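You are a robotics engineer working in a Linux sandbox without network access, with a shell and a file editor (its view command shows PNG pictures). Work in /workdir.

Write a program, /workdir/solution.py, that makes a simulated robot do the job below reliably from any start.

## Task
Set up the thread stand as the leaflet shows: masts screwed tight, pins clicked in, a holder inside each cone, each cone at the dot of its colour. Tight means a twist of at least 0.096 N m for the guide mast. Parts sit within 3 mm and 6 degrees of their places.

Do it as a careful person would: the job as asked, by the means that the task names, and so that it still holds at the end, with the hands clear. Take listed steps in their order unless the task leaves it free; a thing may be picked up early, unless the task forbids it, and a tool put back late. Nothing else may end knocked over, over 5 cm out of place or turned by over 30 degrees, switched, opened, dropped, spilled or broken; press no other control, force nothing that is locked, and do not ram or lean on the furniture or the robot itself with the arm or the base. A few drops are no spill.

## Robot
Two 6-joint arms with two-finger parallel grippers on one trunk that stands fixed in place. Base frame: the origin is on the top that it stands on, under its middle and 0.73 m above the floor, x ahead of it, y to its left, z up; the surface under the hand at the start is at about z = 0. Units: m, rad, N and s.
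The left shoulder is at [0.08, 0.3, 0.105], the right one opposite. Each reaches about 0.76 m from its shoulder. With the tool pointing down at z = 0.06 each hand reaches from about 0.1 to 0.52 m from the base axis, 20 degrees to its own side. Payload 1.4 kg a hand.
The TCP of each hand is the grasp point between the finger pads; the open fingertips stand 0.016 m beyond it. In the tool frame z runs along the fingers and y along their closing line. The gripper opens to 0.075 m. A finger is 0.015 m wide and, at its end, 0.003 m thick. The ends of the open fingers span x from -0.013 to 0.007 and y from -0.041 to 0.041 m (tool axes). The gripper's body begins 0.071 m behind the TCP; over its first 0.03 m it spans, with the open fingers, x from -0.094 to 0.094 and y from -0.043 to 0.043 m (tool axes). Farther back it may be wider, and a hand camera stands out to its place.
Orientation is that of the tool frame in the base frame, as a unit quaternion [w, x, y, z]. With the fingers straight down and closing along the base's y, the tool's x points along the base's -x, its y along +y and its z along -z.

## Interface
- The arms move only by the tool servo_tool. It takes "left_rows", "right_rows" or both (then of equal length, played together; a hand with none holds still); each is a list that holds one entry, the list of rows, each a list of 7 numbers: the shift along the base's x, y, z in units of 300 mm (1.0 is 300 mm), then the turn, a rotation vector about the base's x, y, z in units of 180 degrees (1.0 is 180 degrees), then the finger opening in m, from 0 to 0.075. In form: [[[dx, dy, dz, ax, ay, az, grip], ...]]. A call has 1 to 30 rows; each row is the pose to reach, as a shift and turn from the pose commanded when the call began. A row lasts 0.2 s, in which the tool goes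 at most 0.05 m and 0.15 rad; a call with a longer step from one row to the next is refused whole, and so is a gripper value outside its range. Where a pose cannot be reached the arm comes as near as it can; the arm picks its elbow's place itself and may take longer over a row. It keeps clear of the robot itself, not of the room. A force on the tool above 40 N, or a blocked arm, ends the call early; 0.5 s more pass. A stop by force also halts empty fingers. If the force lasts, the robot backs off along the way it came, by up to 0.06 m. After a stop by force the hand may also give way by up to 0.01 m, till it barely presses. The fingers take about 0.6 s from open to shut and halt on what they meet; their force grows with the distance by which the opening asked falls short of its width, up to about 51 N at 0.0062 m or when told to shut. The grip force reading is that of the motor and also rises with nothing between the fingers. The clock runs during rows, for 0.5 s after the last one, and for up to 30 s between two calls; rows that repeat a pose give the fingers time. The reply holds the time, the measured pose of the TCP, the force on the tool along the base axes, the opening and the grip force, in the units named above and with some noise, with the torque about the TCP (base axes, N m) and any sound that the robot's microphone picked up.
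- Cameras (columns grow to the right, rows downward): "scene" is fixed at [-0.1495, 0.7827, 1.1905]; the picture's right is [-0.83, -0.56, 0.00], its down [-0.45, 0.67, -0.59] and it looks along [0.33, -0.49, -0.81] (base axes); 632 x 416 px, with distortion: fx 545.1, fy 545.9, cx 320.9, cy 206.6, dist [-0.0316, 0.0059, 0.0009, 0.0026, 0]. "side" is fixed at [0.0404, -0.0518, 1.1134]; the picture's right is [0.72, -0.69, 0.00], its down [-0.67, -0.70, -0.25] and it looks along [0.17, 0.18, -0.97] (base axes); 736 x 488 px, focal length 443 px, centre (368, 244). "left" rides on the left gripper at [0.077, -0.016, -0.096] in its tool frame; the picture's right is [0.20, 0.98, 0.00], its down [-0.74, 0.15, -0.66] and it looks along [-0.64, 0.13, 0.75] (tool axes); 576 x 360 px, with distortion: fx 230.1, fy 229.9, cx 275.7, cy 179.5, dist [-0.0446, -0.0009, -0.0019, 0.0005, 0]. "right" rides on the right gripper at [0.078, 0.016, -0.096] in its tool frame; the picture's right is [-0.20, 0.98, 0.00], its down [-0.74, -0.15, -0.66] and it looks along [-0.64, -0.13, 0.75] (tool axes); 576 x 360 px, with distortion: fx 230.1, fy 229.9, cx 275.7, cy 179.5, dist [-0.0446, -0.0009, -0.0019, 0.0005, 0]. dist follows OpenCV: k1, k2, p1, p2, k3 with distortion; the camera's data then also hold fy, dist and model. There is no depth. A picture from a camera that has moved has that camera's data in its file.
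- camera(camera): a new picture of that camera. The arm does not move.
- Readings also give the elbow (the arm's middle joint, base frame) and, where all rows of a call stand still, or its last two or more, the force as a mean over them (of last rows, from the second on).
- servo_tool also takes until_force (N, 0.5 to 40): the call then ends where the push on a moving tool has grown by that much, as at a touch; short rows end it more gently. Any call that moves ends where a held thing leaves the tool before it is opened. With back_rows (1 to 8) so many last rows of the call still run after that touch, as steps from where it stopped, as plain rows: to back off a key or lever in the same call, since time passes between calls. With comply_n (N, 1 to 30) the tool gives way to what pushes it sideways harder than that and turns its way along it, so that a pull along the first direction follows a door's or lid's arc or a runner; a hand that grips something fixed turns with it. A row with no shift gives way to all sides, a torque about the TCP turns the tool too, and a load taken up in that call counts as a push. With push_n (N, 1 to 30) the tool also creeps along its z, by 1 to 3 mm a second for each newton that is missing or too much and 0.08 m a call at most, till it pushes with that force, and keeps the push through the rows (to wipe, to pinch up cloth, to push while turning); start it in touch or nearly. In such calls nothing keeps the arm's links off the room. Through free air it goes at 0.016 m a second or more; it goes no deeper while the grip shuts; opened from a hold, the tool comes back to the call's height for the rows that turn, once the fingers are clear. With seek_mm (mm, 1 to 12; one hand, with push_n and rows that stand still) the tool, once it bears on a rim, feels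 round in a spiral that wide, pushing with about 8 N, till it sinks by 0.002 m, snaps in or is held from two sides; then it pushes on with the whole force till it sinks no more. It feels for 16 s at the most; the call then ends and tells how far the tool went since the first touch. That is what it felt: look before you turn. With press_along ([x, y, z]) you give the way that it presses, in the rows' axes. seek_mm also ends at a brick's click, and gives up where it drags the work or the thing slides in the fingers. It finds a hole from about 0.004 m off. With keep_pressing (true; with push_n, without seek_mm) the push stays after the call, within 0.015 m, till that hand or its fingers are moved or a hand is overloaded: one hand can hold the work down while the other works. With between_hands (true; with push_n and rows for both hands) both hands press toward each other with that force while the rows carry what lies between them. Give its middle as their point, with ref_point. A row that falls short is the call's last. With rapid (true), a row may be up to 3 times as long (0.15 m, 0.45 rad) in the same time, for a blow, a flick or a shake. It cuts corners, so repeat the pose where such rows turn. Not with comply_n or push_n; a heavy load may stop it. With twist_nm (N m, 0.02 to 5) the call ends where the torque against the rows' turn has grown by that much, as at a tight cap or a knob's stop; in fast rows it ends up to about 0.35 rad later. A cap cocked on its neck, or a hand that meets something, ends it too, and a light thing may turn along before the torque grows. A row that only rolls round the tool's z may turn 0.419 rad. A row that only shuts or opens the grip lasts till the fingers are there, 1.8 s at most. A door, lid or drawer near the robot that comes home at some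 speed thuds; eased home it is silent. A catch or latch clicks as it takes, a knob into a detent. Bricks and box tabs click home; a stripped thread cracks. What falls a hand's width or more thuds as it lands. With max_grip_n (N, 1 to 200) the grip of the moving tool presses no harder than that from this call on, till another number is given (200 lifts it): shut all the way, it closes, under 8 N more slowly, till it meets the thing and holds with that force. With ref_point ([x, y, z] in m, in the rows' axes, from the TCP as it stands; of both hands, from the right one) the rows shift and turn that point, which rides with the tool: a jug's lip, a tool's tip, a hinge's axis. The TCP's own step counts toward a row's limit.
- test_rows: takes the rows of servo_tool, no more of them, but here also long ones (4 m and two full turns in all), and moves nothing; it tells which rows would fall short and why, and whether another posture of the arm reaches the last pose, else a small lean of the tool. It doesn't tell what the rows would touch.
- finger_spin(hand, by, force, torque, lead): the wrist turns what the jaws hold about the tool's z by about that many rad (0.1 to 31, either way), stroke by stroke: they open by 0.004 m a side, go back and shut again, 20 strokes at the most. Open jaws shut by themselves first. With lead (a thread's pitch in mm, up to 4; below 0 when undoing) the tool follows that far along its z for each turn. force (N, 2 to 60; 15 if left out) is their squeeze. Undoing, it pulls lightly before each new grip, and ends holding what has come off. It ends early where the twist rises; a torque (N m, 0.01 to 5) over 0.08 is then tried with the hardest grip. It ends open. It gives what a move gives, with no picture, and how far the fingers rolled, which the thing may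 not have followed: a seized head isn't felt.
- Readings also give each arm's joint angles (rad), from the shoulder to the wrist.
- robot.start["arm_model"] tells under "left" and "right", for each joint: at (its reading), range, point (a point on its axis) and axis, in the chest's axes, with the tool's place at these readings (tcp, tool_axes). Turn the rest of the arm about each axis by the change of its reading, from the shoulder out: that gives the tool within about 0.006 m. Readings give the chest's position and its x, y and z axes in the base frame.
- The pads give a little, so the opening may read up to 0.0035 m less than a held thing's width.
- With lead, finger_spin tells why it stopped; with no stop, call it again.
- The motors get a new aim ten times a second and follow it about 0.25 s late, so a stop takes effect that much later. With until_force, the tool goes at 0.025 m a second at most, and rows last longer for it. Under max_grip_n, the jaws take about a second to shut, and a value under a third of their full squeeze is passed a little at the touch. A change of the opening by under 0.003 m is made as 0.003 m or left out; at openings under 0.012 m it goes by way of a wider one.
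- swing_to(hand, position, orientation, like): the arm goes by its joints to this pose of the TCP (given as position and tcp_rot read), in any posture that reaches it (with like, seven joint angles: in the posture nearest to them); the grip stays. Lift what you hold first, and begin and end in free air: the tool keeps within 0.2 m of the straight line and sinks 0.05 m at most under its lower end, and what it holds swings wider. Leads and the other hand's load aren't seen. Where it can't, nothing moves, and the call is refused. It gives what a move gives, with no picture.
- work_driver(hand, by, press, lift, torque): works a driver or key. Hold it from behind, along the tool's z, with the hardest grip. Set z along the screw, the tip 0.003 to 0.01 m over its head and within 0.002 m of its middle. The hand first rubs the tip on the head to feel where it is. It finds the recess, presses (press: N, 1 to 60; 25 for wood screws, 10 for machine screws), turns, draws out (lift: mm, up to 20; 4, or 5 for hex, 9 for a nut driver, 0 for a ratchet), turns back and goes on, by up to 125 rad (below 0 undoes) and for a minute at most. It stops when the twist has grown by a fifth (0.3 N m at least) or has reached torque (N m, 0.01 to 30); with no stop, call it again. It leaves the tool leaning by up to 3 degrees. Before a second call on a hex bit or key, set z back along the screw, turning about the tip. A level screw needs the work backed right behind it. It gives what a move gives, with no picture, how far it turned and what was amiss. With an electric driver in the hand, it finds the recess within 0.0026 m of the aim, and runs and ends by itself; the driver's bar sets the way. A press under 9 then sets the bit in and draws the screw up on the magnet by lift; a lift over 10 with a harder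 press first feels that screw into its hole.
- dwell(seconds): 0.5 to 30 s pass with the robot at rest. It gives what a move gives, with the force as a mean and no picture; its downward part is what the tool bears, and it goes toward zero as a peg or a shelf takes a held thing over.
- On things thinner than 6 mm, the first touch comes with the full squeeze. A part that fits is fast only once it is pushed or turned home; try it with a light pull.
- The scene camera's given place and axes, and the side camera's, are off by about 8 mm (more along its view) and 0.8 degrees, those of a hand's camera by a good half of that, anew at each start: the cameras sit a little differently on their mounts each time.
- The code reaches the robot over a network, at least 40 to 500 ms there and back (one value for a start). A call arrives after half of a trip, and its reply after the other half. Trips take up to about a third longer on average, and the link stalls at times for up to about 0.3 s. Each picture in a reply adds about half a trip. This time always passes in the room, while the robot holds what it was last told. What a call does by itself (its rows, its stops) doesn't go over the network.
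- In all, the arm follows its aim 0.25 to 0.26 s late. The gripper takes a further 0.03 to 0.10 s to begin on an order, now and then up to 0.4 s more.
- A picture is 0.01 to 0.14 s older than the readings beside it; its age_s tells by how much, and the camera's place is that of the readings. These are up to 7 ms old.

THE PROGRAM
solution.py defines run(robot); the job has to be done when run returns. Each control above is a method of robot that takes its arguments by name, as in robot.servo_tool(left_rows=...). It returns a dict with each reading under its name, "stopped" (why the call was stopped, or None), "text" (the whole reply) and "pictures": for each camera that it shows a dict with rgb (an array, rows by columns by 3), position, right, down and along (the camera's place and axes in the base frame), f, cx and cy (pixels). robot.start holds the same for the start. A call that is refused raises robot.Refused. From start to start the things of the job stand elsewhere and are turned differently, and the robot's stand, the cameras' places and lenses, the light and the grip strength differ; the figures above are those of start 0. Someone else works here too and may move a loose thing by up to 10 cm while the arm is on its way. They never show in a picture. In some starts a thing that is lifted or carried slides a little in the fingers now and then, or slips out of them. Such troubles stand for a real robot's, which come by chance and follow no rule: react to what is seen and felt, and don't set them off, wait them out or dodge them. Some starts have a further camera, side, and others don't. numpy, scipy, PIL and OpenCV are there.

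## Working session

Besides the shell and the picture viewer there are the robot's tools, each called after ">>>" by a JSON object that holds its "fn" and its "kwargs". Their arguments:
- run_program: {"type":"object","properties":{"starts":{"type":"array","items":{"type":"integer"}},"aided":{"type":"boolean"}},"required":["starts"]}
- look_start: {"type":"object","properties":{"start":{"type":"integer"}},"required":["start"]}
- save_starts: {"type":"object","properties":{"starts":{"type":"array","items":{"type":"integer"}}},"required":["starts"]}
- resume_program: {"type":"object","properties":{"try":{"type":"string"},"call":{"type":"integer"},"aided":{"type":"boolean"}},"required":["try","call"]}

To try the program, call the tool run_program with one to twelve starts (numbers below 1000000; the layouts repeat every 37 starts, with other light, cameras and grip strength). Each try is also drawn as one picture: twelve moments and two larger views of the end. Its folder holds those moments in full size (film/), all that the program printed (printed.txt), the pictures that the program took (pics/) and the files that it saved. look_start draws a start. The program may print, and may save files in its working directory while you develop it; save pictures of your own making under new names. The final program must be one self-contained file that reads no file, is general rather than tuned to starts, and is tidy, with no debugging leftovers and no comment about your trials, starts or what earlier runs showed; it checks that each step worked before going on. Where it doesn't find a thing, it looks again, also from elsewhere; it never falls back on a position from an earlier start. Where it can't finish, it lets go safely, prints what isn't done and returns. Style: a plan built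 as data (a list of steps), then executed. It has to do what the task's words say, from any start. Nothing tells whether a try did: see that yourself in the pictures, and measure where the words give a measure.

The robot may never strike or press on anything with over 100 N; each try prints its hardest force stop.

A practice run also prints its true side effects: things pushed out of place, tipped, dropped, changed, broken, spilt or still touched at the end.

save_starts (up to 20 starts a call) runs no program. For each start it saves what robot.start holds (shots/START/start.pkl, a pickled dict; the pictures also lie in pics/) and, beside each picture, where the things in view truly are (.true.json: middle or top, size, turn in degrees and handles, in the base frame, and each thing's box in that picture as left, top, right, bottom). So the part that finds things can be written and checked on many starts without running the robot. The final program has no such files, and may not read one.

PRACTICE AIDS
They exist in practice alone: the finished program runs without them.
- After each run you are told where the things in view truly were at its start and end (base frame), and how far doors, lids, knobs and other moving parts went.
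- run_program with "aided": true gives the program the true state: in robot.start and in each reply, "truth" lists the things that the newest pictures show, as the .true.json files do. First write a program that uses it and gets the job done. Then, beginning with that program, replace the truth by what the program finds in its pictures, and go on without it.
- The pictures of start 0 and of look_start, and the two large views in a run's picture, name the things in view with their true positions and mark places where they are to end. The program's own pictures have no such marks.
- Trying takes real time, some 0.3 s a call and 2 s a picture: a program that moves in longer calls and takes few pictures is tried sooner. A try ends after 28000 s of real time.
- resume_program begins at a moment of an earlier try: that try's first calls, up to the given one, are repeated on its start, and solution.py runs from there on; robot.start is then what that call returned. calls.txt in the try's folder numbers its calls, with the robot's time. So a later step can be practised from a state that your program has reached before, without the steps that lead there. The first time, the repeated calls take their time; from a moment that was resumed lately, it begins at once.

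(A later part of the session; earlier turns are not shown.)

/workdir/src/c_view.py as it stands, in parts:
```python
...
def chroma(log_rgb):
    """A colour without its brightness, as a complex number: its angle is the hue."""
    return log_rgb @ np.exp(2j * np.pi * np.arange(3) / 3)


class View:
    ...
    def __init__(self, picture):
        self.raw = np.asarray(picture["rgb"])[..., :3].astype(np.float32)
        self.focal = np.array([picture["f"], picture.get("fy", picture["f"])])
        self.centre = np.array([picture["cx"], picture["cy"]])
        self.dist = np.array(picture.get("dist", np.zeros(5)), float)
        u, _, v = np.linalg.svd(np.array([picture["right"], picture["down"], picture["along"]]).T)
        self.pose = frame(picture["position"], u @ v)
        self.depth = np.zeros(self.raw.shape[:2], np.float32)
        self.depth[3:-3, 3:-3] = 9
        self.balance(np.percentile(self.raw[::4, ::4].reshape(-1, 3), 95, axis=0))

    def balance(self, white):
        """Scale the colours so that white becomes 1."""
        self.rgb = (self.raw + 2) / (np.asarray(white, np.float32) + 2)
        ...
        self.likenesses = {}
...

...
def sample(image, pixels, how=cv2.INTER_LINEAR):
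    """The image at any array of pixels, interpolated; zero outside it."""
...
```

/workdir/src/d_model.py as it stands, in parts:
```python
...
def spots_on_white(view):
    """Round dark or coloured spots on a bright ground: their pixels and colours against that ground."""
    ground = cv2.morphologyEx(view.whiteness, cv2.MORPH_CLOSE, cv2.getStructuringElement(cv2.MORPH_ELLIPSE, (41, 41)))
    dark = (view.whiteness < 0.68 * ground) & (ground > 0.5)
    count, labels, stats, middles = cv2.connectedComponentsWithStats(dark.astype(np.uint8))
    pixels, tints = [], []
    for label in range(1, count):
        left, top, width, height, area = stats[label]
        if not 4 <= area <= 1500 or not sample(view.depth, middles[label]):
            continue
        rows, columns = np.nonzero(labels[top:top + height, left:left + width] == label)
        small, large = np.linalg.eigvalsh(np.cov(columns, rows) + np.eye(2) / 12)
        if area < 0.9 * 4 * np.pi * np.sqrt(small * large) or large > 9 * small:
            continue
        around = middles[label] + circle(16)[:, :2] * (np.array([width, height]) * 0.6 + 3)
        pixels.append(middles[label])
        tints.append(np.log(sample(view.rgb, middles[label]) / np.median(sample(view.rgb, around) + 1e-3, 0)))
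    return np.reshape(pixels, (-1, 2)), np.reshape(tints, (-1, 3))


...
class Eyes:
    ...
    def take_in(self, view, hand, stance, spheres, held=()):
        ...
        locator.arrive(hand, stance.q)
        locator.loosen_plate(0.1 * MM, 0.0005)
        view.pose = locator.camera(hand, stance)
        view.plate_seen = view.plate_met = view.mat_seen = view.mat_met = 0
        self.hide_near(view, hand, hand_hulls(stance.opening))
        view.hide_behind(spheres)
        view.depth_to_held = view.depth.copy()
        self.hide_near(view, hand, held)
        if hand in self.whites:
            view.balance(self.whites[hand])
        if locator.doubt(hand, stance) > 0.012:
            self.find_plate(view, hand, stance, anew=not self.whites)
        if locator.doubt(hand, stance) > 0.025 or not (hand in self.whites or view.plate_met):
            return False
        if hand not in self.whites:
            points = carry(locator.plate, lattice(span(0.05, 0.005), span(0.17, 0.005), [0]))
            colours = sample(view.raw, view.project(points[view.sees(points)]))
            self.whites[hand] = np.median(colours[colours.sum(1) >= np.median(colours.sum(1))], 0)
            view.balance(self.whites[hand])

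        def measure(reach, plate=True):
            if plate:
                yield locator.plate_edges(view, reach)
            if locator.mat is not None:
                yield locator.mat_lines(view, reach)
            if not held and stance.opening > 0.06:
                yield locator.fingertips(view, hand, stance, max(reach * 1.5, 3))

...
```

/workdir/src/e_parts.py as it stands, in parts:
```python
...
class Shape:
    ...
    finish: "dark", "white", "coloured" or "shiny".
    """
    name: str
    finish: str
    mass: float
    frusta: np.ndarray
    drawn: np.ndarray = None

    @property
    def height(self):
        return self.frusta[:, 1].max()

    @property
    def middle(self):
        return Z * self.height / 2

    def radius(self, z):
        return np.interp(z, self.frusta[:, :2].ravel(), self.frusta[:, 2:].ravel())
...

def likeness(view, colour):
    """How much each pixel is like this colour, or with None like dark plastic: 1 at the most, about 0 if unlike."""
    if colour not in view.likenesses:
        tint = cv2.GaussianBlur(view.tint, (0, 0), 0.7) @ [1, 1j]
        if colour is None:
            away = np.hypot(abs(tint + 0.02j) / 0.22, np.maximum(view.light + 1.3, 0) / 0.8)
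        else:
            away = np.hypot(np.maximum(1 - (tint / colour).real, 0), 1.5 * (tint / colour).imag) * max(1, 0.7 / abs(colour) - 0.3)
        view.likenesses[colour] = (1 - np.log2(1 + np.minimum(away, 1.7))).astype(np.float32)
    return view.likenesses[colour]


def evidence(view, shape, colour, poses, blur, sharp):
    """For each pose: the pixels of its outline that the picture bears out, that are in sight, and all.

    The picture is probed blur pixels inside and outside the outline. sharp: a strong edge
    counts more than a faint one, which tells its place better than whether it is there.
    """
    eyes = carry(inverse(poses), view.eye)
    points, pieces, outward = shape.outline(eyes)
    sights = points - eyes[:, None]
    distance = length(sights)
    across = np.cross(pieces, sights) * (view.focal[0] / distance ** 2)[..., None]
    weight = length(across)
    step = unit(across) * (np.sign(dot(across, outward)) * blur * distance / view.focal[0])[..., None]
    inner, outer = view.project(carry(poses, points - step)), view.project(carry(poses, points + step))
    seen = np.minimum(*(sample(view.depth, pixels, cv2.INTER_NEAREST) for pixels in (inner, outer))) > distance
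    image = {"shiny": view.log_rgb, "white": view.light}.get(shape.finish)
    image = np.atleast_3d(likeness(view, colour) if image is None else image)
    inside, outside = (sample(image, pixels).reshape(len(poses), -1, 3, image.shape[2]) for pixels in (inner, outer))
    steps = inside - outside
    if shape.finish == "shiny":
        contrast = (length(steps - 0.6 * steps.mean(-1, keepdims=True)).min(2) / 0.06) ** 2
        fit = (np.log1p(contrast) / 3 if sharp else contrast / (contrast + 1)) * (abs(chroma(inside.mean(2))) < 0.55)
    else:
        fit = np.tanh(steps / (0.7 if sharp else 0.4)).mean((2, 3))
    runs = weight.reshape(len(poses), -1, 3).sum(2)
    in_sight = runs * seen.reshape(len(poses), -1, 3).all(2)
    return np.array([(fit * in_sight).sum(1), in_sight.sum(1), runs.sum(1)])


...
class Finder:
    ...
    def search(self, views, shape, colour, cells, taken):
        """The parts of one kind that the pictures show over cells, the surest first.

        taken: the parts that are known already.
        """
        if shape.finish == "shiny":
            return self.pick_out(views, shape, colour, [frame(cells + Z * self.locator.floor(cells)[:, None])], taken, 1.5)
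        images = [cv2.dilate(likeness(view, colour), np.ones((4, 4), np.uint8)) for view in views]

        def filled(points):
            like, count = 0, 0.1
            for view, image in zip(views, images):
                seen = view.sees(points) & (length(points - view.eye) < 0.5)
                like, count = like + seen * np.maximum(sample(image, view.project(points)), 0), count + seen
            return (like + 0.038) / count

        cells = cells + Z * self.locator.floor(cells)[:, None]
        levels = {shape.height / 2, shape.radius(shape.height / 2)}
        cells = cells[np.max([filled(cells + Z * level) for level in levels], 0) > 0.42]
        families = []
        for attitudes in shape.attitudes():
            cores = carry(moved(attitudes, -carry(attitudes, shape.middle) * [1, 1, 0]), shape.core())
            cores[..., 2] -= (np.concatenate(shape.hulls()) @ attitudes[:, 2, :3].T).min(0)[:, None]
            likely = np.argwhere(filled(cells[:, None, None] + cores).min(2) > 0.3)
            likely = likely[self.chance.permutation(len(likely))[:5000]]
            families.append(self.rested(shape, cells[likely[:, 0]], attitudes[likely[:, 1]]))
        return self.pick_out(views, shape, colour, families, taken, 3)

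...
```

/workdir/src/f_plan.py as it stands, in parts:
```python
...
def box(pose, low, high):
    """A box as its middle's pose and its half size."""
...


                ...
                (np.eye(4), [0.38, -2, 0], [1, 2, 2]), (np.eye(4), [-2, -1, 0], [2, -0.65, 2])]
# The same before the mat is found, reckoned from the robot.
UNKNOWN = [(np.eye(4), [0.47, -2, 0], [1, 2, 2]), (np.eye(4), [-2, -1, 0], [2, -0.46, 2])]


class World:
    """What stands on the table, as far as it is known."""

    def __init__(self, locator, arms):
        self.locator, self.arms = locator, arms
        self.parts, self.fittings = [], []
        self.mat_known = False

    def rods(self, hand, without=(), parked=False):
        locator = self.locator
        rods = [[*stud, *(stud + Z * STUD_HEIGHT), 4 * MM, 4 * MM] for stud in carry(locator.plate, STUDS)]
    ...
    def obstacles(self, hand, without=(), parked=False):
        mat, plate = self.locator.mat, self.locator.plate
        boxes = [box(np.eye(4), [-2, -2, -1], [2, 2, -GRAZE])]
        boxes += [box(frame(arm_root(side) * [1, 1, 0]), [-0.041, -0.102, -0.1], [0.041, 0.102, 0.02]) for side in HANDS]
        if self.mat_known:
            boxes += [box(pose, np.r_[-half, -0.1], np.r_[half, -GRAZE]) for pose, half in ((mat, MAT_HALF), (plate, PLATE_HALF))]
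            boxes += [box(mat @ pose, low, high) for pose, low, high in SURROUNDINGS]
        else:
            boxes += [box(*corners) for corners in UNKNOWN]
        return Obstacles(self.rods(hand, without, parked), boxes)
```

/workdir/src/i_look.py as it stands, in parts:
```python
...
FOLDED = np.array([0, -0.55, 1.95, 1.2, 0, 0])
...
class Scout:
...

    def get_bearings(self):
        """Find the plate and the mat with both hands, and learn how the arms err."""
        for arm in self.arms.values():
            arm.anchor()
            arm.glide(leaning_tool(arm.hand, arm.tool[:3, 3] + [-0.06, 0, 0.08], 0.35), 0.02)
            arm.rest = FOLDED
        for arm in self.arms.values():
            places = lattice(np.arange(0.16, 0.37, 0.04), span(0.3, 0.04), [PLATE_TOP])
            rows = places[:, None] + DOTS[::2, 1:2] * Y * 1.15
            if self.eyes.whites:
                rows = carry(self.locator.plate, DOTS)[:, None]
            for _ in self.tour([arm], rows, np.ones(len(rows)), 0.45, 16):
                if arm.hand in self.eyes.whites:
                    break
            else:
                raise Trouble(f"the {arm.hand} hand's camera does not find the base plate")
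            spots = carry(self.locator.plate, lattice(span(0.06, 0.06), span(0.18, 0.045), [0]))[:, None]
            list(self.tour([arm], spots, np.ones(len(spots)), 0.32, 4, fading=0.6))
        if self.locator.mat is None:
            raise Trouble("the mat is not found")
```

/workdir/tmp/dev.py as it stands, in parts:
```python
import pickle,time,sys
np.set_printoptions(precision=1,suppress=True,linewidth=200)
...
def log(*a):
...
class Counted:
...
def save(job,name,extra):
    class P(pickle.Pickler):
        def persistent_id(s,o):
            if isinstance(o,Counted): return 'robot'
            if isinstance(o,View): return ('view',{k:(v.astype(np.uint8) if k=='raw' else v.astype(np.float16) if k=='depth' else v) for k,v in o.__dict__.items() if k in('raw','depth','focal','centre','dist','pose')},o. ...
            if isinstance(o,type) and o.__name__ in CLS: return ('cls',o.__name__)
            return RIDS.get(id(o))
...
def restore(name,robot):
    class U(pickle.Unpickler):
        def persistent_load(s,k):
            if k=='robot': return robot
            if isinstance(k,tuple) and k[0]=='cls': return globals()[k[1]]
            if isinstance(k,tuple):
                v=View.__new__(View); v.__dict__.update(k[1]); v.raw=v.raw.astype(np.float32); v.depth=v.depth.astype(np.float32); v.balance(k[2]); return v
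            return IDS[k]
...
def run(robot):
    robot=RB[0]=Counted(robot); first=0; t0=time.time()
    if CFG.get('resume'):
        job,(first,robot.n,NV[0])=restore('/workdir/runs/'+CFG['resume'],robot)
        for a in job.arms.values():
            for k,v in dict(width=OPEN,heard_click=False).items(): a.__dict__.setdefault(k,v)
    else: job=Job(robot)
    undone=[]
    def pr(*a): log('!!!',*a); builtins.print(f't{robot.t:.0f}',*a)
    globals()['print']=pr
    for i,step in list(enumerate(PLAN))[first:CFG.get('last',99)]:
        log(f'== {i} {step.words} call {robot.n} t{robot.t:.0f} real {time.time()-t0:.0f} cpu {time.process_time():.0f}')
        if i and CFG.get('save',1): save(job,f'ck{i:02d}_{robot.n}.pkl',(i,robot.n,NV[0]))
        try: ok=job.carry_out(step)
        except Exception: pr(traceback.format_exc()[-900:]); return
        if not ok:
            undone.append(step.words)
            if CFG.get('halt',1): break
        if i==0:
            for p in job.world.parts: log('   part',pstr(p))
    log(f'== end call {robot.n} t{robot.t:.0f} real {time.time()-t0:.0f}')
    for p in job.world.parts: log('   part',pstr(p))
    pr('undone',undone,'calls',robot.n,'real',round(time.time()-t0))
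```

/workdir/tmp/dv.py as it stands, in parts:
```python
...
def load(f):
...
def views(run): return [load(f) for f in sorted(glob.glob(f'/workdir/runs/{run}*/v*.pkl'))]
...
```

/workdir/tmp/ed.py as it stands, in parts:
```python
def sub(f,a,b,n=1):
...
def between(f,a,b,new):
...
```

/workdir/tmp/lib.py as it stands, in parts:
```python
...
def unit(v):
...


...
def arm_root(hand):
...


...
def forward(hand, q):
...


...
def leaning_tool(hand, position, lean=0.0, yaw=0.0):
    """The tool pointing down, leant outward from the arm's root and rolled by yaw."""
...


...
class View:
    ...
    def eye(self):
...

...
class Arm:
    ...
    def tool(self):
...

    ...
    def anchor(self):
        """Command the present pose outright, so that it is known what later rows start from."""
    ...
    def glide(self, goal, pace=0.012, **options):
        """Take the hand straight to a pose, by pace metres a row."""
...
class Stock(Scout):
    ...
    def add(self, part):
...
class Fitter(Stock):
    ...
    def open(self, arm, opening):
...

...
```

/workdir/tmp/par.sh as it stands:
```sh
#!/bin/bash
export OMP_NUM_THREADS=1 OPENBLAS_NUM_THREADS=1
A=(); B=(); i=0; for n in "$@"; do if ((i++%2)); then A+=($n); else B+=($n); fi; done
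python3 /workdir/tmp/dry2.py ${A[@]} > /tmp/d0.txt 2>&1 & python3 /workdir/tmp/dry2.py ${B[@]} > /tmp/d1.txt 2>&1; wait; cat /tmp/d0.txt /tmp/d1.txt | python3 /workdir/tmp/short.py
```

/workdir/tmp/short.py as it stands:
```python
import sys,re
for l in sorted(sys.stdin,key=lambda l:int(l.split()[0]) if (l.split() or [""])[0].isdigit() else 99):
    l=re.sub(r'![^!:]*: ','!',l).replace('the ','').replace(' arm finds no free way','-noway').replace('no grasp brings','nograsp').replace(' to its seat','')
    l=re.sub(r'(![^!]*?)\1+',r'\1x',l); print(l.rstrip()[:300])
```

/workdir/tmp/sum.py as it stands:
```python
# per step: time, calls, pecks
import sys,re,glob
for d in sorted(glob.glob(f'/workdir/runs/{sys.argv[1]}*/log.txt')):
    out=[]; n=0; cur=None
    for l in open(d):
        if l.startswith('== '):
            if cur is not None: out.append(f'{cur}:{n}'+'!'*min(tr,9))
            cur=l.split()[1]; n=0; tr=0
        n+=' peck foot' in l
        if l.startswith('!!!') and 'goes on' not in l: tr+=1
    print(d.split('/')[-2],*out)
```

```bash
cd /workdir && cat tmp/sv.py tmp/sm.py tmp/vw.py tmp/ed.py par.sh tmp/dry*.py | head -220; ls tmp | head -150 | tr '\n' ' '
```

```text
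# show views with the believed parts: sv.py RUN cols scale idx[:x,y,z,w,h]...
from dv import *
run,cols,sc=sys.argv[1],int(sys.argv[2]),float(sys.argv[3]); SH={s.name:s for s in(MAST,PIN,HOLDER,CONE,BAR,RACK)}
ims=[]
for a in sys.argv[4:]:
    i,*c=a.split(':'); v=load(glob.glob(f'/workdir/runs/{run}*/v{int(i):03d}.pkl')[0]); pts=[]
    P=[(SH[n],T) for n,T,_ in v.parts]; held=None
    if v.held: held=(SH[v.held[0]],v.tool@v.held[1]); P=[p for p in P if not(p[0] is held[0] and length((p[1]-held[1])[:3,3])<.012)]
    def out(s,T): p,pc,_=s.outline(carry(inverse(T),v.eye)[None]); return carry(T,p[0][length(pc[0])>0])
    pts=[np.concatenate([out(*p) for p in P]+[np.zeros((0,3))]),out(*held) if held else [],carry(v.plate,np.concatenate([STUDS+Z*.014,HOLES]))]
    pts=[p[(p-v.eye)@v.pose[:3,2]>0.01] if len(p) else p for p in pts]
    if c and c[0][0]=='n': pts=[]; c=[c[0][1:]] if c[0][1:] else []
    if c:
        c=[float(x) for x in c[0].split(',')]; cen=np.array(c[:3])/1000 if len(c)==5 else c[:2]; im=crop(v,cen,c[-2],c[-1],sc,pts)
    else: im=crop(v,(288,180),576,360,sc,pts)
    cv2.putText(im,i,(4,16),0,.55,(255,255,0),2); ims.append(im)
sheet(ims,cols)
# views with mat lines: sm.py RUN cols scale idx...
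from dv import *
ims=[]
for i in sys.argv[4:]:
    v=load(glob.glob(f'/workdir/runs/{sys.argv[1]}*/v{int(i):03d}.pkl')[0])
    pts=[MAT_LINES.at(v.mat).points if v.mat is not None else [],PLATE_OUTLINE.at(v.plate).points]
    pts=[p[v.sees(p)&((p-v.eye)@v.pose[:3,2]>0.01)] if len(p) else p for p in pts]
    im=crop(v,(288,180),576,360,float(sys.argv[3]),pts); cv2.putText(im,i,(4,16),0,.55,(255,255,0),2); ims.append(im)
sheet(ims,int(sys.argv[2]))
# which views of a run see a point: vw.py RUN x y z [last]
from dv import *
p=np.array(sys.argv[2:5],float)/1000; out=[]
for f in sorted(glob.glob(f'/workdir/runs/{sys.argv[1]}*/v*.pkl'))[:int((sys.argv[5:] or [999])[0])]:
    v=load(f)
    if v.sees(p[None])[0] and (p-v.eye)@v.pose[:3,2]>0 and length(p-v.eye)<.5: out.append(f"{int(f[-7:-4])}:{','.join(sys.argv[2:5])},70,70")
print(' '.join(out))
def sub(f,a,b,n=1):
    f='/workdir/'+f; s=open(f).read(); assert s.count(a)>=1,(f,a); assert n==0 or s.count(a)==n,(f,a,s.count(a)); open(f,'w').write(s.replace(a,b))
def between(f,a,b,new):
    f='/workdir/'+f; s=open(f).read(); i=s.index(a); j=s.index(b,i) if b else len(s); open(f,'w').write(s[:i]+new+s[j:])
# kinematic dry run of solution.py on true layouts: python3 dry.py start...
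import sys,os,pickle,runpy,numpy as np,time
sys.path.insert(0,'/workdir/tmp'); import lay
from scipy.spatial.transform import Rotation
os.makedirs('/tmp/dry',exist_ok=True); os.chdir('/tmp/dry')
G=runpy.run_path('/workdir/tmp/lib.py'); G=G['run'].__globals__
class R:
    class Refused(Exception): pass
    def __init__(s,n):
        s.st=pickle.load(open(f'/workdir/shots/{n}/start.pkl','rb')); s.T={h:G['read_pose'](s.st,h) for h in('left','right')}; s.g={h:.075 for h in s.T}; s.t=0; s.n=0; s.start=s.reply()
    def reply(s):
        r=dict(s.st,stopped=None,text='t:',t=s.t); s.n+=1
        for h,T in s.T.items():
            x=Rotation.from_matrix(T[:3,:3]).as_quat(); r[h+'_position']=T[:3,3].tolist(); r[h+'_tcp_rot']=[x[3],*x[:3]]; r[h+'_grip_width']=s.g[h]
        return r
    def servo_tool(s,**k):
        for h in s.T:
            if h+'_rows' in k: r=np.array(k[h+'_rows'][0]); s.T[h]=G['nudge'](s.T[h],r[-1,:6]*([.3]*3+[np.pi]*3)); s.g[h]=r[-1,6]; s.t+=.2*len(r)+.7
        return s.reply()
    def swing_to(s,hand,position,orientation,like): return s.reply()
    def dwell(s,**k): return s.reply()
    def camera(s,camera): return dict(pictures=s.st['pictures'])
def take_in(s,view,hand,stance,*a):
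    lo=s.locator; p=L['plate']; b=L['bar'][0]; lo.state[lo.at['plate']]=[*p['centre'][:2],np.radians(p['yaw']+90)]
    lo.mat=G['level_pose'](*b['centre'][:2],np.radians(b['yaw']+90),.009)@G['frame']([-.06,0,0]); s.whites[hand]=np.ones(3)
    view.pose=lo.camera(hand,stance); view.plate_seen=view.plate_met=view.mat_seen=view.mat_met=0; return True
G['Eyes'].take_in=take_in; G['Locator'].centre_mat=lambda *a:0; G['FRICTION_LAG']*=1e-3
for n in sys.argv[1:]:
    L=lay.layout(int(n)); t=time.time(); r=R(int(n)); G['run'](r); print('start',n,'calls',r.n,'t',round(r.t),'cpu',round(time.time()-t))
# kinematic dry run of the whole job on true layouts: python3 dry2.py start...
import sys; args=sys.argv[1:]; sys.argv=sys.argv[:1]
exec(open('/workdir/tmp/dry.py').read()); globals().update({k:v for k,v in G.items() if k not in('R','run','__name__')})
def stock(s,rounds=0):
    if s.world.parts: return
    lo=s.locator; M=lo.mat; F=s.finder; s.eyes.dot_colours=np.arange(5)+1j
    s.add(Part(BAR,M@frame([.06,0,.008])@turn(2,np.pi/2),sureness=1)); s.add(Part(RACK,M@frame([.09,-.315,0])@turn(2,np.pi/2),WOOD,sureness=1))
    for y in(-.07,.07): s.add(Part(MAST,M@frame([.125,y,0]),sureness=1))
    perm=s.chance.permutation(5)
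    for sh,name in((HOLDER,'holders'),(CONE,'cones')):
        for i,t in enumerate(L[name]):
            A=turn(2,np.pi if 0<t['tilt']<40 else np.random.default_rng(SEED).uniform(0,7))@turn(1,np.radians(t['tilt'])) if t['tilt'] else np.eye(4)
            s.add(Part(sh,F.rested(sh,np.array([t['centre']]),A[None])[0],s.eyes.dot_colours[perm[i]] if sh is CONE else None,sureness=1))
def survey(s):
    take_in(s.eyes,View(s.robot.st['pictures']['left']),'left',s.arms['left'].stance); s.eyes.whites['right']=np.ones(3); s.world.mat_known=True; stock(s); s.lid=TALLEST_LOOSE
    for a in s.arms.values(): a.anchor(); a.glide(leaning_tool(a.hand,a.tool[:3,3]+[-.06,0,.08],.35),.02); a.rest=FOLDED
    for a in s.arms.values(): s.choose_rest(a)
G['STIFFNESS']=G['STIFFNESS']*1e3; Stock.survey=survey; Stock.take_stock=stock; Stock.refind=lambda *a:True; Stock.look=lambda s,a: type('V',(),dict(pose=s.locator.camera(a.hand,a.stance),eye=s.locator.camera(a.hand,a.stance)[:3,3]))
_to=Fitter.touch_off
def touch_off(s,arm,seat):
    h=arm.in_hand; _to(s,arm,seat); arm.take(arm.held,h)
Fitter.touch_off=touch_off
Fitter.watch=lambda *a:0; Fitter.regard=lambda *a:0; Fitter.click=lambda *a:0
def close(s,arm,w,q): arm.hold(1,w)
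Fitter.close=close
_r=R.reply
def reply(s):
    r=_r(s); 
    for h in s.T: r[h+'_moment']=[0,0,1. if s.g[h]<.02 else 0]
    return r
R.reply=reply
_pick=Fitter.pick; OUT=[]
def pick(s,arm,part,grip,v):
    OUT.append(f"{part.shape.name[0].upper() if part.upright else part.shape.name[0]}{arm.hand[0]}{np.degrees(np.arctan2(-grip[2,0],-grip[2,2])):.0f}"); _pick(s,arm,part,grip,v)
Fitter.pick=pick
_rel=Fitter.release
def release(s,arm,place,*a): OUT[-1]+='' if place.on_plate and arm.held.shape is not PIN or a and a[0] else '~'; _rel(s,arm,place,*a)
Fitter.release=release
_sc=Planner.screwing
def screwing(s,m):
    a,g,d=_sc(s,m); OUT.append(f"[{a.hand[0]}{np.degrees(np.arctan2(-g[0,2,0],-g[0,2,2])):.0f}/{len(g)-1}]"); return a,g,d
Planner.screwing=screwing
if os.environ.get('ODD'):
    _i=Job.install
    def install(s,attempt,shape,rank):
        if shape in(MAST,PIN) or shape is not BAR and rank<4:
            seat=s.seat(shape,rank); P=[p for p in s.parts(shape) if not p.fastened]; p=max(P,key=lambda p:p.axis[2]); odd=[q for q in P if q is not p]
            if shape is CONE:
                c=s.eyes.dot_colours[SEATS[CONE].index(seat)]; o=s.parts(CONE,c)[0]; o.colour,p.colour=p.colour,c
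            p.seat=seat; p.local=seat.pose; p.pose=seat.now(s.locator); p.fastened=True; return
        if shape is not BAR: _i(s,attempt,shape,rank)
    for st in PLAN:
        if st.action is _i: st.action=install
for n in args:
    L=lay.layout(int(n)%37); SEED=int(n); t=time.time(); r=R(int(n)%37); OUT.clear(); G['print']=lambda *a: OUT.append('!'+a[0]) if 'set up' not in a[0] else 0
    G['run'](r); print(n,'calls',r.n,'cpu',round(time.time()-t),*OUT,flush=True)
a1.py a2.py a3.py b1.py b2.py cal.pkl cal0.py cal1.py cal2.py cal3.py cal4.py cal5.pkl cfg.txt dev.py dry.py dry2.py dv.py e1.py e10.py e11.py e12.py e13.py e14.py e15.py e2.py e3.py e4.py e5.py e6.py e7.py e8.py e9.py ed.py exp_head.py fr.py g1.py g2.py g3.py g4.py hs.py k.pkl k1.py k2.py k3.py k4.py k5.py k6.py kin.py lay.py lg.sh lib.py m.png m1.png mont.py o1.py ortho.py p0.py p1.py p10.py p2.py p3.py p4.py p5 p5.py p6.py p7.py p8.py p9.py par.sh pl.py pl2.py s0_scene.png s0_side.png s_cal.pkl s_cal2.pkl s_cone.pkl s_mast.pkl s_mast2.pkl s_mast3.pkl s_pins.pkl s_seek.pkl s_spin.pkl short.py sm.py sum.py sv.py t1.py t2.py t3.py t4.py t5.py t6.py t7.py t8.py t9.py trace.py view.py vw.py cat: par.sh: No such file or directory
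```

View /workdir/start0/pics/000_scene.png

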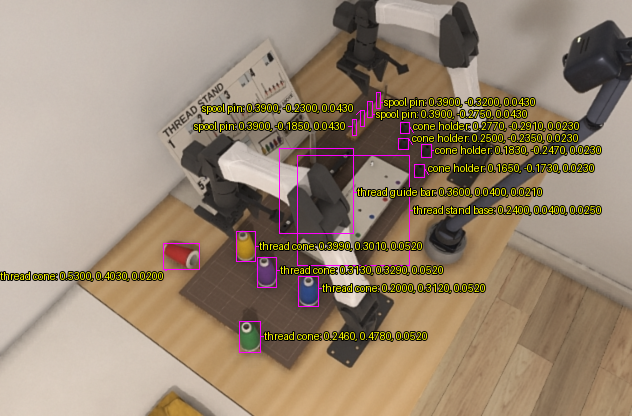

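```bash
cd /workdir && cat tmp/dv.py tmp/par.sh tmp/lay.py; python3 tmp/sum.py 032; cat runs/032_start40/log.txt | cut -c1-200 | head -60
```

```text
import sys,pickle,glob,time; sys.path.insert(0,'/workdir/tmp')
from lib import *
np.set_printoptions(precision=1,suppress=True,linewidth=200)
def load(f):
    d=pickle.load(open(f,'rb')); R=d['pose'][:3,:3]
    v=View(dict(rgb=d['raw'],f=d['focal'][0],fy=d['focal'][1],cx=d['centre'][0],cy=d['centre'][1],dist=d['dist'],position=d['pose'][:3,3],right=R[:,0],down=R[:,1],along=R[:,2]))
    if d['white'] is not None: v.balance(d['white'])
    for k in d:
        if k not in('raw','focal','centre','dist','pose'): setattr(v,k,d[k])
    if 'depth' in d: v.depth=d['depth'].astype(np.float32)
    else:
        for hull in hand_hulls(v.opening): v.hide_hull(carry(v.tool,hull),4)
    return v
def views(run): return [load(f) for f in sorted(glob.glob(f'/workdir/runs/{run}*/v*.pkl'))]
def crop(v,centre,w,h,sc,pts=(),gamma=.8,cols=((0,255,0),(0,0,255),(255,128,0),(0,255,255))):
    c=v.project(np.array(centre)) if len(centre)==3 else np.array(centre,float); o=c-[w/2,h/2]
    M=np.array([[sc,0,-o[0]*sc],[0,sc,-o[1]*sc]],float); im=cv2.warpAffine(np.ascontiguousarray((255*(v.raw[...,::-1]/255)**gamma).astype(np.uint8)),M,(int(w*sc),int(h*sc)),flags=cv2.INTER_CUBIC)
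    for P,col in zip(pts,itertools.cycle(cols)):
        if len(P):
            for u in (v.project(np.array(P))-o)*sc: cv2.circle(im,(int(round(u[0]*8)),int(round(u[1]*8))),8,col,-1,cv2.LINE_AA,3)
    return im
def sheet(ims,cols,out='/workdir/tmp/m.png'):
    h=max(i.shape[0] for i in ims); w=max(i.shape[1] for i in ims); ims=[cv2.copyMakeBorder(i,0,h-i.shape[0]+2,0,w-i.shape[1]+2,0) for i in ims]
    while len(ims)%cols: ims.append(ims[0]*0)
    cv2.imwrite(out,np.vstack([np.hstack(ims[i:i+cols]) for i in range(0,len(ims),cols)]))
def rings(T,rz,n=24): return carry(T,np.concatenate([circle(n)*r+Z*z for r,z in rz]))
import lay,re
def truth(run,V=None):
    """true things in the run's world frame: name, centre, tilt, yaw"""
    V=V or views(run); s=int(re.search(r'start(\d+)',glob.glob(f'/workdir/runs/{run}*')[0])[1]); L=lay.layout(s%37); v=V[-1]; b=L['bar'][0]; p=L['plate']
    M=level_pose(*b['centre'][:2],np.radians(b['yaw']+90),.009)@frame([-.06,0,0])
    k=carry(inverse(v.mat),v.plate[:3,3])-carry(inverse(M),np.array(p['centre'])); mat=v.mat@frame(np.r_[np.round(k[:2]/.05)*.05,0]); T=mat@inverse(M)
    out=[(n[:-1],carry(T,np.array(t['centre'])),t['tilt']) for n in('holders','cones') for t in L[n]]
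    out+=[('mast',carry(mat,np.array([.125,y,.075])),0) for y in(-.07,.07)]+[('pin',carry(mat,np.array([.09,-.225-.045*k,.034])),0) for k in range(5)]+[('bar',carry(mat,np.array([.06,0,.012])),0)]
    return out,mat
#!/bin/bash
export OMP_NUM_THREADS=1 OPENBLAS_NUM_THREADS=1
A=(); B=(); i=0; for n in "$@"; do if ((i++%2)); then A+=($n); else B+=($n); fi; done
python3 /workdir/tmp/dry2.py ${A[@]} > /tmp/d0.txt 2>&1 & python3 /workdir/tmp/dry2.py ${B[@]} > /tmp/d1.txt 2>&1; wait; cat /tmp/d0.txt /tmp/d1.txt | python3 /workdir/tmp/short.py
import json,glob,numpy as np
def layout(s):
    out={}
    for f in sorted(glob.glob(f'/workdir/shots/{s}/pics/*.true.json')):
        for t in json.load(open(f))['things']: out[(t['name'],tuple(t['centre']))]=t
    g=lambda n:[t for (k,_),t in out.items() if k==n]
    return dict(plate=g('thread stand base')[0],bar=g('thread guide bar'),holders=g('cone holder'),cones=g('thread cone'),pins=g('spool pin'))
if __name__=='__main__':
    for s in range(37):
        L=layout(s); p=L['plate']; b=L['bar'][0]
        f=lambda t:'%d,%d'%(t['centre'][0]*1000,t['centre'][1]*1000)+('/%d'%t['tilt'] if t['tilt'] else '')
        odd=[t for t in L['holders'] if t['tilt'] or t['foot_top_z'][0]<.005]; oc=[t for t in L['cones'] if t['tilt'] or t['foot_top_z'][0]<.005]
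        print(s,'P',f(p),int(p['yaw']),'B',f(b),int(b['yaw']),len(L['holders']),len(L['cones']),'H',*map(f,odd),'C',*map(f,oc))
032_start38 0:0 1:5
032_start40 0:0!!!!!! 1:0!!!!!! 2:0!!!!!! 3:0!!!!!! 4:0!!!!!! 5:0!!!!!! 6:0!!!!!! 7:0!!!!!! 8:0 9:0 10:0 11:0 12:0 13:0 14:0 15:0 16:0 17:0 18:0 19:0!!!!!!
032_start42 0:0 1:4 2:2 3:2 4:11 5:1 6:1 7:1 8:1 9:97!!!!!! 10:18! 11:1 12:1 13:1 14:1 15:0 16:0 17:1 18:3 19:0
032_start45
032_start50 0:0 1:1 2:4 3:5 4:4 5:1 6:1 7:1 8:6 9:2 10:17 11:10 12:1 13:1 14:2 15:7 16:2 17:1 18:1 19:0
032_start57 0:0 1:1 2:2 3:2 4:2 5:3 6:5 7:4 8:1 9:144!!!!!! 10:22!!!!!! 11:53!!!!!! 12:0!!!!!! 13:0 14:0 15:0 16:0 17:0!!!!!! 18:0!!!!!! 19:0!!!!!!
032_start62 0:0 1:6 2:5 3:42! 4:2 5:4 6:3 7:0!!!!!! 8:1 9:2 10:17 11:1 12:0 13:0 14:10 15:4 16:1! 17:13 18:1 19:0
032_start73 0:0 1:1 2:9! 3:14 4:3 5:10 6:4 7:3 8:1 9:11 10:1 11:1! 12:28!!!!!! 13:0 14:5 15:7 16:1 17:2 18:3 19:0
== 0 find the base plate and the parts call 0 t0 real 0 cpu 1
!!! find the base plate and the parts: the left hand's camera does not find the base plate
!!! find the base plate and the parts: the right hand cannot reach that far
!!! find the base plate and the parts: the left hand cannot reach that far
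!!! find the base plate and the parts: the left hand cannot reach that far
!!! find the base plate and the parts: the left hand cannot reach that far
!!! find the base plate and the parts: the left hand cannot reach that far
== 1 screw a mast tight (1 of 2) call 5 t19 real 19 cpu 9
!!! screw a mast tight (1 of 2): no mast for this seat is found
!!! screw a mast tight (1 of 2): no mast for this seat is found
!!! screw a mast tight (1 of 2): no mast for this seat is found
!!! screw a mast tight (1 of 2): no mast for this seat is found
!!! screw a mast tight (1 of 2): no mast for this seat is found
!!! screw a mast tight (1 of 2): no mast for this seat is found
== 2 screw a mast tight (2 of 2) call 5 t19 real 19 cpu 9
!!! screw a mast tight (2 of 2): no mast for this seat is found
!!! screw a mast tight (2 of 2): no mast for this seat is found
!!! screw a mast tight (2 of 2): no mast for this seat is found
!!! screw a mast tight (2 of 2): no mast for this seat is found
!!! screw a mast tight (2 of 2): no mast for this seat is found
!!! screw a mast tight (2 of 2): no mast for this seat is found
== 3 click a pin in (1 of 5) call 5 t19 real 19 cpu 9
!!! click a pin in (1 of 5): no pin for this seat is found
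!!! click a pin in (1 of 5): no pin for this seat is found
!!! click a pin in (1 of 5): no pin for this seat is found
!!! click a pin in (1 of 5): no pin for this seat is found
!!! click a pin in (1 of 5): no pin for this seat is found
!!! click a pin in (1 of 5): no pin for this seat is found
== 4 click a pin in (2 of 5) call 5 t19 real 19 cpu 9
!!! click a pin in (2 of 5): no pin for this seat is found
!!! click a pin in (2 of 5): no pin for this seat is found
!!! click a pin in (2 of 5): no pin for this seat is found
!!! click a pin in (2 of 5): no pin for this seat is found
!!! click a pin in (2 of 5): no pin for this seat is found
!!! click a pin in (2 of 5): no pin for this seat is found
== 5 click a pin in (3 of 5) call 5 t19 real 19 cpu 9
!!! click a pin in (3 of 5): no pin for this seat is found
!!! click a pin in (3 of 5): no pin for this seat is found
!!! click a pin in (3 of 5): no pin for this seat is found
!!! click a pin in (3 of 5): no pin for this seat is found
!!! click a pin in (3 of 5): no pin for this seat is found
!!! click a pin in (3 of 5): no pin for this seat is found
== 6 click a pin in (4 of 5) call 5 t19 real 19 cpu 9
!!! click a pin in (4 of 5): no pin for this seat is found
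!!! click a pin in (4 of 5): no pin for this seat is found
!!! click a pin in (4 of 5): no pin for this seat is found
!!! click a pin in (4 of 5): no pin for this seat is found
!!! click a pin in (4 of 5): no pin for this seat is found
!!! click a pin in (4 of 5): no pin for this seat is found
== 7 click a pin in (5 of 5) call 5 t19 real 19 cpu 9
!!! click a pin in (5 of 5): no pin for this seat is found
!!! click a pin in (5 of 5): no pin for this seat is found
!!! click a pin in (5 of 5): no pin for this seat is found
!!! click a pin in (5 of 5): no pin for this seat is found
!!! click a pin in (5 of 5): no pin for this seat is found
!!! click a pin in (5 of 5): no pin for this seat is found
== 8 put a holder on its pin (1 of 5) call 5 t19 real 19 cpu 9
!!! put a holder on its pin (1 of 5): what the holder goes on is not in its place
!!! put a holder on its pin (1 of 5): what the holder goes on is not in its place
!!! put a holder on its pin (1 of 5): what the holder goes on is not in its place
```

```bash
cd /workdir/tmp && grep -n "log_rgb\|\.tint\|likenesses\|\.light\|\.raw\|likeness(" ../src/*.py | cut -c1-170; cat > /tmp/p.py <<'E'
from ed import *
sub('src/c_view.py','self.raw = np.asarray(picture["rgb"])[..., :3].astype(np.float32)','self.raw = np.asarray(picture["rgb"])[..., :3].astype(np.uint8)')
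between('src/c_view.py','        self.balance(np.percentile','    @property\n    def eye','''        self.white = np.percentile(self.raw[::4, ::4].reshape(-1, 3), 95, axis=0)

    @property
    def rgb(self):
        """The colours, scaled so that white is 1."""
        return (self.raw + np.float32(2)) / np.float32(self.white + 2)

    @property
    def light(self):
        return np.log(self.rgb @ np.full(3, 1 / 3, np.float32))

    @property
    def whiteness(self):
        return cv2.GaussianBlur(np.minimum.reduce(cv2.split(self.rgb)), (0, 0), 0.6)

''')
sub('src/d_model.py','''        if hand in self.whites:
            view.balance(self.whites[hand])
''','''        view.white = self.whites.get(hand, view.white)
''')
sub('src/d_model.py','''            self.whites[hand] = np.median(colours[colours.sum(1) >= np.median(colours.sum(1))], 0)
            view.balance(self.whites[hand])
''','''            view.white = self.whites[hand] = np.median(colours[colours.sum(1) >= np.median(colours.sum(1))], 0)
''')
between('src/e_parts.py','def likeness(','def evidence(','''@functools.lru_cache(32)
def likeness(view, finish, colour):
    """The image in which a part shows best. For a dark or coloured one it tells
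    how much each pixel is like it: 1 at the most, about 0 if unlike."""
    if finish in ("shiny", "white"):
        return np.log(view.rgb) if finish == "shiny" else view.light
    tint = cv2.GaussianBlur(np.log(view.rgb), (0, 0), 0.7)
    tint = chroma(tint.reshape(-1, 3)).reshape(tint.shape[:2])
    if finish == "dark":
        away = np.hypot(abs(tint + 0.02j) / 0.22, np.maximum(view.light + 1.3, 0) / 0.8)
    else:
        away = np.hypot(np.maximum(1 - (tint / colour).real, 0), 1.5 * (tint / colour).imag) * max(1, 0.7 / abs(colour) - 0.3)
    return (1 - np.log2(1 + np.minimum(away, 1.7))).astype(np.float32)


''')
sub('src/e_parts.py','''    image = {"shiny": view.log_rgb, "white": view.light}.get(shape.finish)
    image = np.atleast_3d(likeness(view, colour) if image is None else image)
''','''    image = np.atleast_3d(likeness(view, shape.finish, colour))
''')
sub('src/e_parts.py','cv2.dilate(likeness(view, colour), ','cv2.dilate(likeness(view, shape.finish, colour), ')
sub('src/d_model.py','''    ground = cv2.morphologyEx(view.whiteness, cv2.MORPH_CLOSE, cv2.getStructuringElement(cv2.MORPH_ELLIPSE, (41, 41)))
    dark = (view.whiteness < 0.68 * ground) & (ground > 0.5)
''','''    rgb, whiteness = view.rgb, view.whiteness
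    ground = cv2.morphologyEx(whiteness, cv2.MORPH_CLOSE, cv2.getStructuringElement(cv2.MORPH_ELLIPSE, (41, 41)))
    dark = (whiteness < 0.68 * ground) & (ground > 0.5)
''')
sub('src/d_model.py','np.log(sample(view.rgb, middles[label]) / np.median(sample(view.rgb, around)','np.log(sample(rgb, middles[label]) / np.median(sample(rgb, around)')
sub('tmp/dv.py',"v.balance(d['white'])","v.white=d['white']")
sub('tmp/dev.py',"{k:(v.astype(np.uint8) if k=='raw' else v.astype(np.float16) if k=='depth' else v) for k,v in o.__dict__.items() if k in('raw','depth','focal','centre','dist','pose')},o.raw[0,0]/o.rgb[0,0]+2/o.rgb[0,0]-2)","{k:(v.astype(np.float16) if k=='depth' else v) for k,v in o.__dict__.items() if k in('raw','depth','focal','centre','dist','pose')},o.white)")
sub('tmp/dev.py',"v.raw=v.raw.astype(np.float32); v.depth=v.depth.astype(np.float32); v.balance(k[2]); return v","v.depth=v.depth.astype(np.float32); v.white=k[2]; return v")
sub('tmp/dev.py',"cpu {time.process_time():.0f}')","cpu {time.process_time():.0f} mem {resource.getrusage(0).ru_maxrss//1024}')")
sub('tmp/dev.py',"import pickle,time,sys","import pickle,time,sys,resource")
sub('tmp/dev.py',"    def pr(*a): log('!!!',*a); builtins.print(f't{robot.t:.0f}',*a)","    said=set()\n    def pr(*a):\n        log('!!!',*a); k=str(a).split(': ')[-1]\n        if k not in said and len(said)<8 or a[0]=='undone': said.add(k); builtins.print(f't{robot.t:.0f}',*a)")
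E
python3 /tmp/p.py 2>&1 || PYTHONPATH=. python3 /tmp/p.py; cd ..; ./build.sh tmp/dev.py; python3 - <<'E'
import sys; sys.path.insert(0,'/workdir/tmp')
from dv import *
import resource
V=views('032_start50')[:0] if 0 else [load(f) for f in sorted(glob.glob('/workdir/runs/032_start50/v*.pkl'))[:22]]
print(resource.getrusage(0).ru_maxrss//1024)
v=V[3]
for k in('rgb','light','whiteness'):
    t=time.time(); a=getattr(v,k); print(k,a.dtype,round((time.time()-t)*1000,1))
t=time.time(); a=likeness(v,'dark',None); print(a.dtype,time.time()-t)
E
```

```text
../src/c_view.py:3:def chroma(log_rgb):
../src/c_view.py:5:    return log_rgb @ np.exp(2j * np.pi * np.arange(3) / 3)
../src/c_view.py:15:        self.raw = np.asarray(picture["rgb"])[..., :3].astype(np.float32)
../src/c_view.py:21:        self.depth = np.zeros(self.raw.shape[:2], np.float32)
../src/c_view.py:23:        self.balance(np.percentile(self.raw[::4, ::4].reshape(-1, 3), 95, axis=0))
../src/c_view.py:27:        self.rgb = (self.raw + 2) / (np.asarray(white, np.float32) + 2)
../src/c_view.py:28:        self.light, self.log_rgb = np.log(self.rgb.mean(2)), np.log(self.rgb)
../src/c_view.py:29:        self.tint = np.stack([chroma(self.log_rgb).real, chroma(self.log_rgb).imag], -1).astype(np.float32)
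../src/c_view.py:30:        self.likenesses = {}
../src/d_model.py:288:        offsets, heights = find_ridges(view.light, pixels, normals, reach)
../src/d_model.py:360:    ridge = cv2.GaussianBlur(view.light, (0, 0), 0.8) - cv2.GaussianBlur(view.light, (0, 0), 2.5)
../src/d_model.py:423:            colours = sample(view.raw, view.project(points[view.sees(points)]))
../src/e_parts.py:205:def likeness(view, colour):
../src/e_parts.py:207:    if colour not in view.likenesses:
../src/e_parts.py:208:        tint = cv2.GaussianBlur(view.tint, (0, 0), 0.7) @ [1, 1j]
../src/e_parts.py:210:            away = np.hypot(abs(tint + 0.02j) / 0.22, np.maximum(view.light + 1.3, 0) / 0.8)
../src/e_parts.py:213:        view.likenesses[colour] = (1 - np.log2(1 + np.minimum(away, 1.7))).astype(np.float32)
../src/e_parts.py:214:    return view.likenesses[colour]
../src/e_parts.py:232:    image = {"shiny": view.log_rgb, "white": view.light}.get(shape.finish)
../src/e_parts.py:233:    image = np.atleast_3d(likeness(view, colour) if image is None else image)
../src/e_parts.py:323:        images = [cv2.dilate(likeness(view, colour), np.ones((4, 4), np.uint8)) for view in views]
Traceback (most recent call last):
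  File "/tmp/p.py", line 1, in <module>
    from ed import *
ModuleNotFoundError: No module named 'ed'
116
rgb float32 2.3
light float32 2.3
whiteness float32 3.3
float32 0.015857934951782227
```

```bash
cd /workdir && cat runs/032_start40/calls.txt | cut -c1-200 | head; python3 - <<'E'
import sys; sys.path.insert(0,'/workdir/tmp')
from dv import *
for n in range(37):
    st=pickle.load(open(f'/workdir/shots/{n}/start.pkl','rb'))
    print(n,np.round(np.array(st['left_position'])*1000),np.round(np.array(st['right_position'])*1000),end=' | ')
E
```

```text
1 1.0 s swing_to
2 2.8 s servo_tool
3 3.8 s swing_to
4 8.4 s servo_tool
5 18.8 s servo_tool
6 21.7 s servo_tool
0 [395. 294. 122.] [ 398. -294.  125.] | 1 [398. 295. 104.] [ 398. -295.  123.] | 2 [398. 294. 117.] [ 397. -295.  123.] | 3 [398. 295. 118.] [ 159. -538.  125.] | 4 [398. 294. 114.] [ 215. -511.  121.] | 5 [397. 295. 114.] [ 398. -295.  122.] | 6 [396. 295. 116.] [ 399. -294.  124.] | 7 [398. 294. 115.] [ 397. -295.  122.] | 8 [186. 628. 111.] [ 398. -294.  122.] | 9 [398. 294. 116.] [ 398. -294.  124.] | 10 [397. 295. 115.] [ 213. -512.  122.] | 11 [398. 295. 115.] [ 216. -511.  122.] | 12 [398. 294. 112.] [ 398. -295.  124.] | 13 [398. 295. 114.] [ 398. -295.  122.] | 14 [398. 295. 114.] [ 166. -535.  122.] | 15 [398. 294. 118.] [ 398. -295.  122.] | 16 [397. 294. 115.] [ 399. -295.  122.] | 17 [397. 294. 108.] [ 398. -295.  122.] | 18 [398. 294. 114.] [ 398. -295.  122.] | 19 [397. 295. 114.] [ 398. -294.  122.] | 20 [397. 294. 115.] [ 398. -295.  122.] | 21 [398. 294. 114.] [ 398. -295.  122.] | 22 [397. 294. 115.] [ 224. -506.  122.] | 23 [398. 294. 114.] [ 399. -295.  122.] | 24 [398. 295. 115.] [ 193. -524.  122.] | 25 [397. 294. 114.] [ 398. -295.  122.] | 26 [398. 293. 106.] [ 398. -295.  122.] | 27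 [398. 295. 116.] [ 397. -294.  124.] | 28 [397. 294. 115.] [ 398. -295.  122.] | 29 [398. 295. 118.] [ 216. -510.  124.] | 30 [398. 295. 115.] [ 222. -506.  122.] | 31 [398. 295. 114.] [ 398. -295.  122.] | 32 [397. 295. 116.] [ 399. -294.  122.] | 33 [398. 294. 114.] [ 398. -295.  122.] | 34 [398. 295. 111.] [ 209. -514.  122.] | 35 [398. 294. 114.] [ 398. -294.  122.] | 36 [397. 294. 114.] [ 398. -295.  122.] | 
```

```bash
cd /workdir/tmp && cat > /tmp/p.py <<'E'
from ed import *
sub('src/f_plan.py','''# The same before the mat is found, reckoned from the robot.
UNKNOWN = [(np.eye(4), [0.47, -2, 0], [1, 2, 2]), (np.eye(4), [-2, -1, 0], [2, -0.46, 2])]
''','')
sub('src/f_plan.py','''        self.mat_known = False
''','''        self.mat_known = False
        right = min(-0.46, arms["right"].tool[1, 3] - 0.13)
        self.bounds = [box(np.eye(4), [0.47, -2, 0], [1, 2, 2]), box(np.eye(4), [-2, -1, 0], [2, right, 2])]
''')
sub('src/f_plan.py','''boxes += [box(*corners) for corners in UNKNOWN]''','boxes += self.bounds')
sub('src/f_plan.py','''"""What stands on the table, as far as it is known."""''','''"""What stands on the table, as far as it is known. Until the mat is found, the hands keep within bounds."""''')
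sub('src/i_look.py','''    def get_bearings(self):
        """Find the plate and the mat with both hands, and learn how the arms err."""
        for arm in self.arms.values():
            arm.anchor()
            arm.glide(leaning_tool(arm.hand, arm.tool[:3, 3] + [-0.06, 0, 0.08], 0.35), 0.02)
            arm.rest = FOLDED
''','''    def raise_hands(self):
        for arm in self.arms.values():
            arm.anchor()
            start = forward(arm.hand, arm.rest)[:3, 3]
            inward = unit((arm_root(arm.hand) - start) * [1, 1, 0])
            arm.glide(leaning_tool(arm.hand, start + 0.06 * inward + 0.08 * Z, 0.35), 0.02)
            arm.rest = FOLDED

    def get_bearings(self):
        """Find the plate and the mat with both hands, and learn how the arms err."""
''')
E
PYTHONPATH=. python3 /tmp/p.py; cd ..; python3 tmp/hs.py 032 holder
```

```text
42 l z9 foot -6.1,23.5 ax16 w23.1 T-B -0.7,1.0,0.1 t1 reg -5.8,0.0,23.5 ax16 n 1
42 l z0 foot 0.5,21.0 ax-18 w23.9 T-B 0.3,-0.7,3.3 t1 reg -3.5,0.2,21.3 ax-16 z2 52.2 n 31
42 r z9 foot -3.2,22.8 ax0 w23.5 T-B 0.3,-0.8,0.7 t1 reg -2.5,0.6,22.9 ax-0 n 1
42 r z9 foot 0.6,22.8 ax-17 w22.8 T-B -1.4,2.3,0.1 t0 reg -0.4,-0.1,23.1 ax-14 n 1
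50 l z9 foot -6.0,25.1 ax18 w23.6 T-B -0.7,-0.1,5.4 t1 reg -6.8,-1.2,24.6 ax14 z2 49.9 n 6
50 r z9 foot 8.9,21.7 ax-51 w22.8 T-B 0.4,1.2,-0.5 t1 reg 8.5,0.1,22.0 ax-50 z2 52.8 n 2
50 l z0 foot -1.8,24.7 ax-1 w23.2 T-B 0.7,0.4,4.3 t1 reg -2.8,-0.0,24.7 ax-0 z2 50.9 n 17
50 r z9 foot -3.3,24.3 ax-0 w22.8 T-B 2.1,-0.4,-0.5 t1 reg -1.7,0.0,24.7 ax9 z2 55.5 n 10
50 r z9 foot -0.3,23.4 ax-17 w22.8 T-B -0.2,1.5,-1.0 t3 reg -0.2,0.2,23.4 ax-18 n 1
57 l z9 foot -7.7,20.8 ax34 w24.1 T-B -0.9,1.3,3.3 t1 reg -7.7,-0.1,20.8 ax34 n 1
57 l z9 foot 0.9,18.5 ax-34 w24.1 T-B 0.4,-0.2,0.6 t1 reg 1.9,0.1,18.2 ax-34 z2 55.4 n 41
62 l z9 foot -9.5,24.0 ax33 w22.6 T-B 1.4,-2.4,-0.3 t2 reg -7.7,-0.3,24.7 ax34 n 1
62 l z0 foot -1.4,24.2 ax-1 w23.2 T-B -2.2,0.6,0.8 t2 reg -0.1,0.4,24.0 ax9 z2 49.5 n 2
62 l z9 foot 5.7,23.2 ax-35 w22.7 T-B 1.7,-1.2,-0.3 t1 reg 3.6,0.1,23.9 ax-35 z2 57.0 n 17
62 r z9 foot 1.3,22.3 ax-18 w23.2 T-B -0.3,0.4,-0.5 t0 reg 1.5,0.1,22.4 ax-17 n 1
73 l z10 foot -5.1,23.5 ax17 w22.2 T-B 0.6,0.0,-4.1 t6 reg -3.3,-0.4,23.7 ax13 n 1
73 r z9 foot 4.4,22.0 ax-35 w23.4 T-B -0.8,-0.6,0.4 t1 reg 4.6,0.1,22.0 ax-35 z2 55.7 n 11
73 r z9 foot 1.5,23.3 ax-18 w22.6 T-B -2.3,-1.7,-2.6 t1 reg 6.0,0.4,22.5 ax-18 n 1
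73 r z9 n 0
73 r z9 foot 1.7,24.1 ax-18 w22.6 T-B 0.9,1.2,-0.5 t3 reg 0.8,0.4,24.3 ax-17 n 1
73 r z9 foot 1.0,23.6 ax-17 w22.8 T-B -0.9,0.8,0.6 t0 reg -0.1,0.2,23.8 ax-17 z2 55.7 n 28
```

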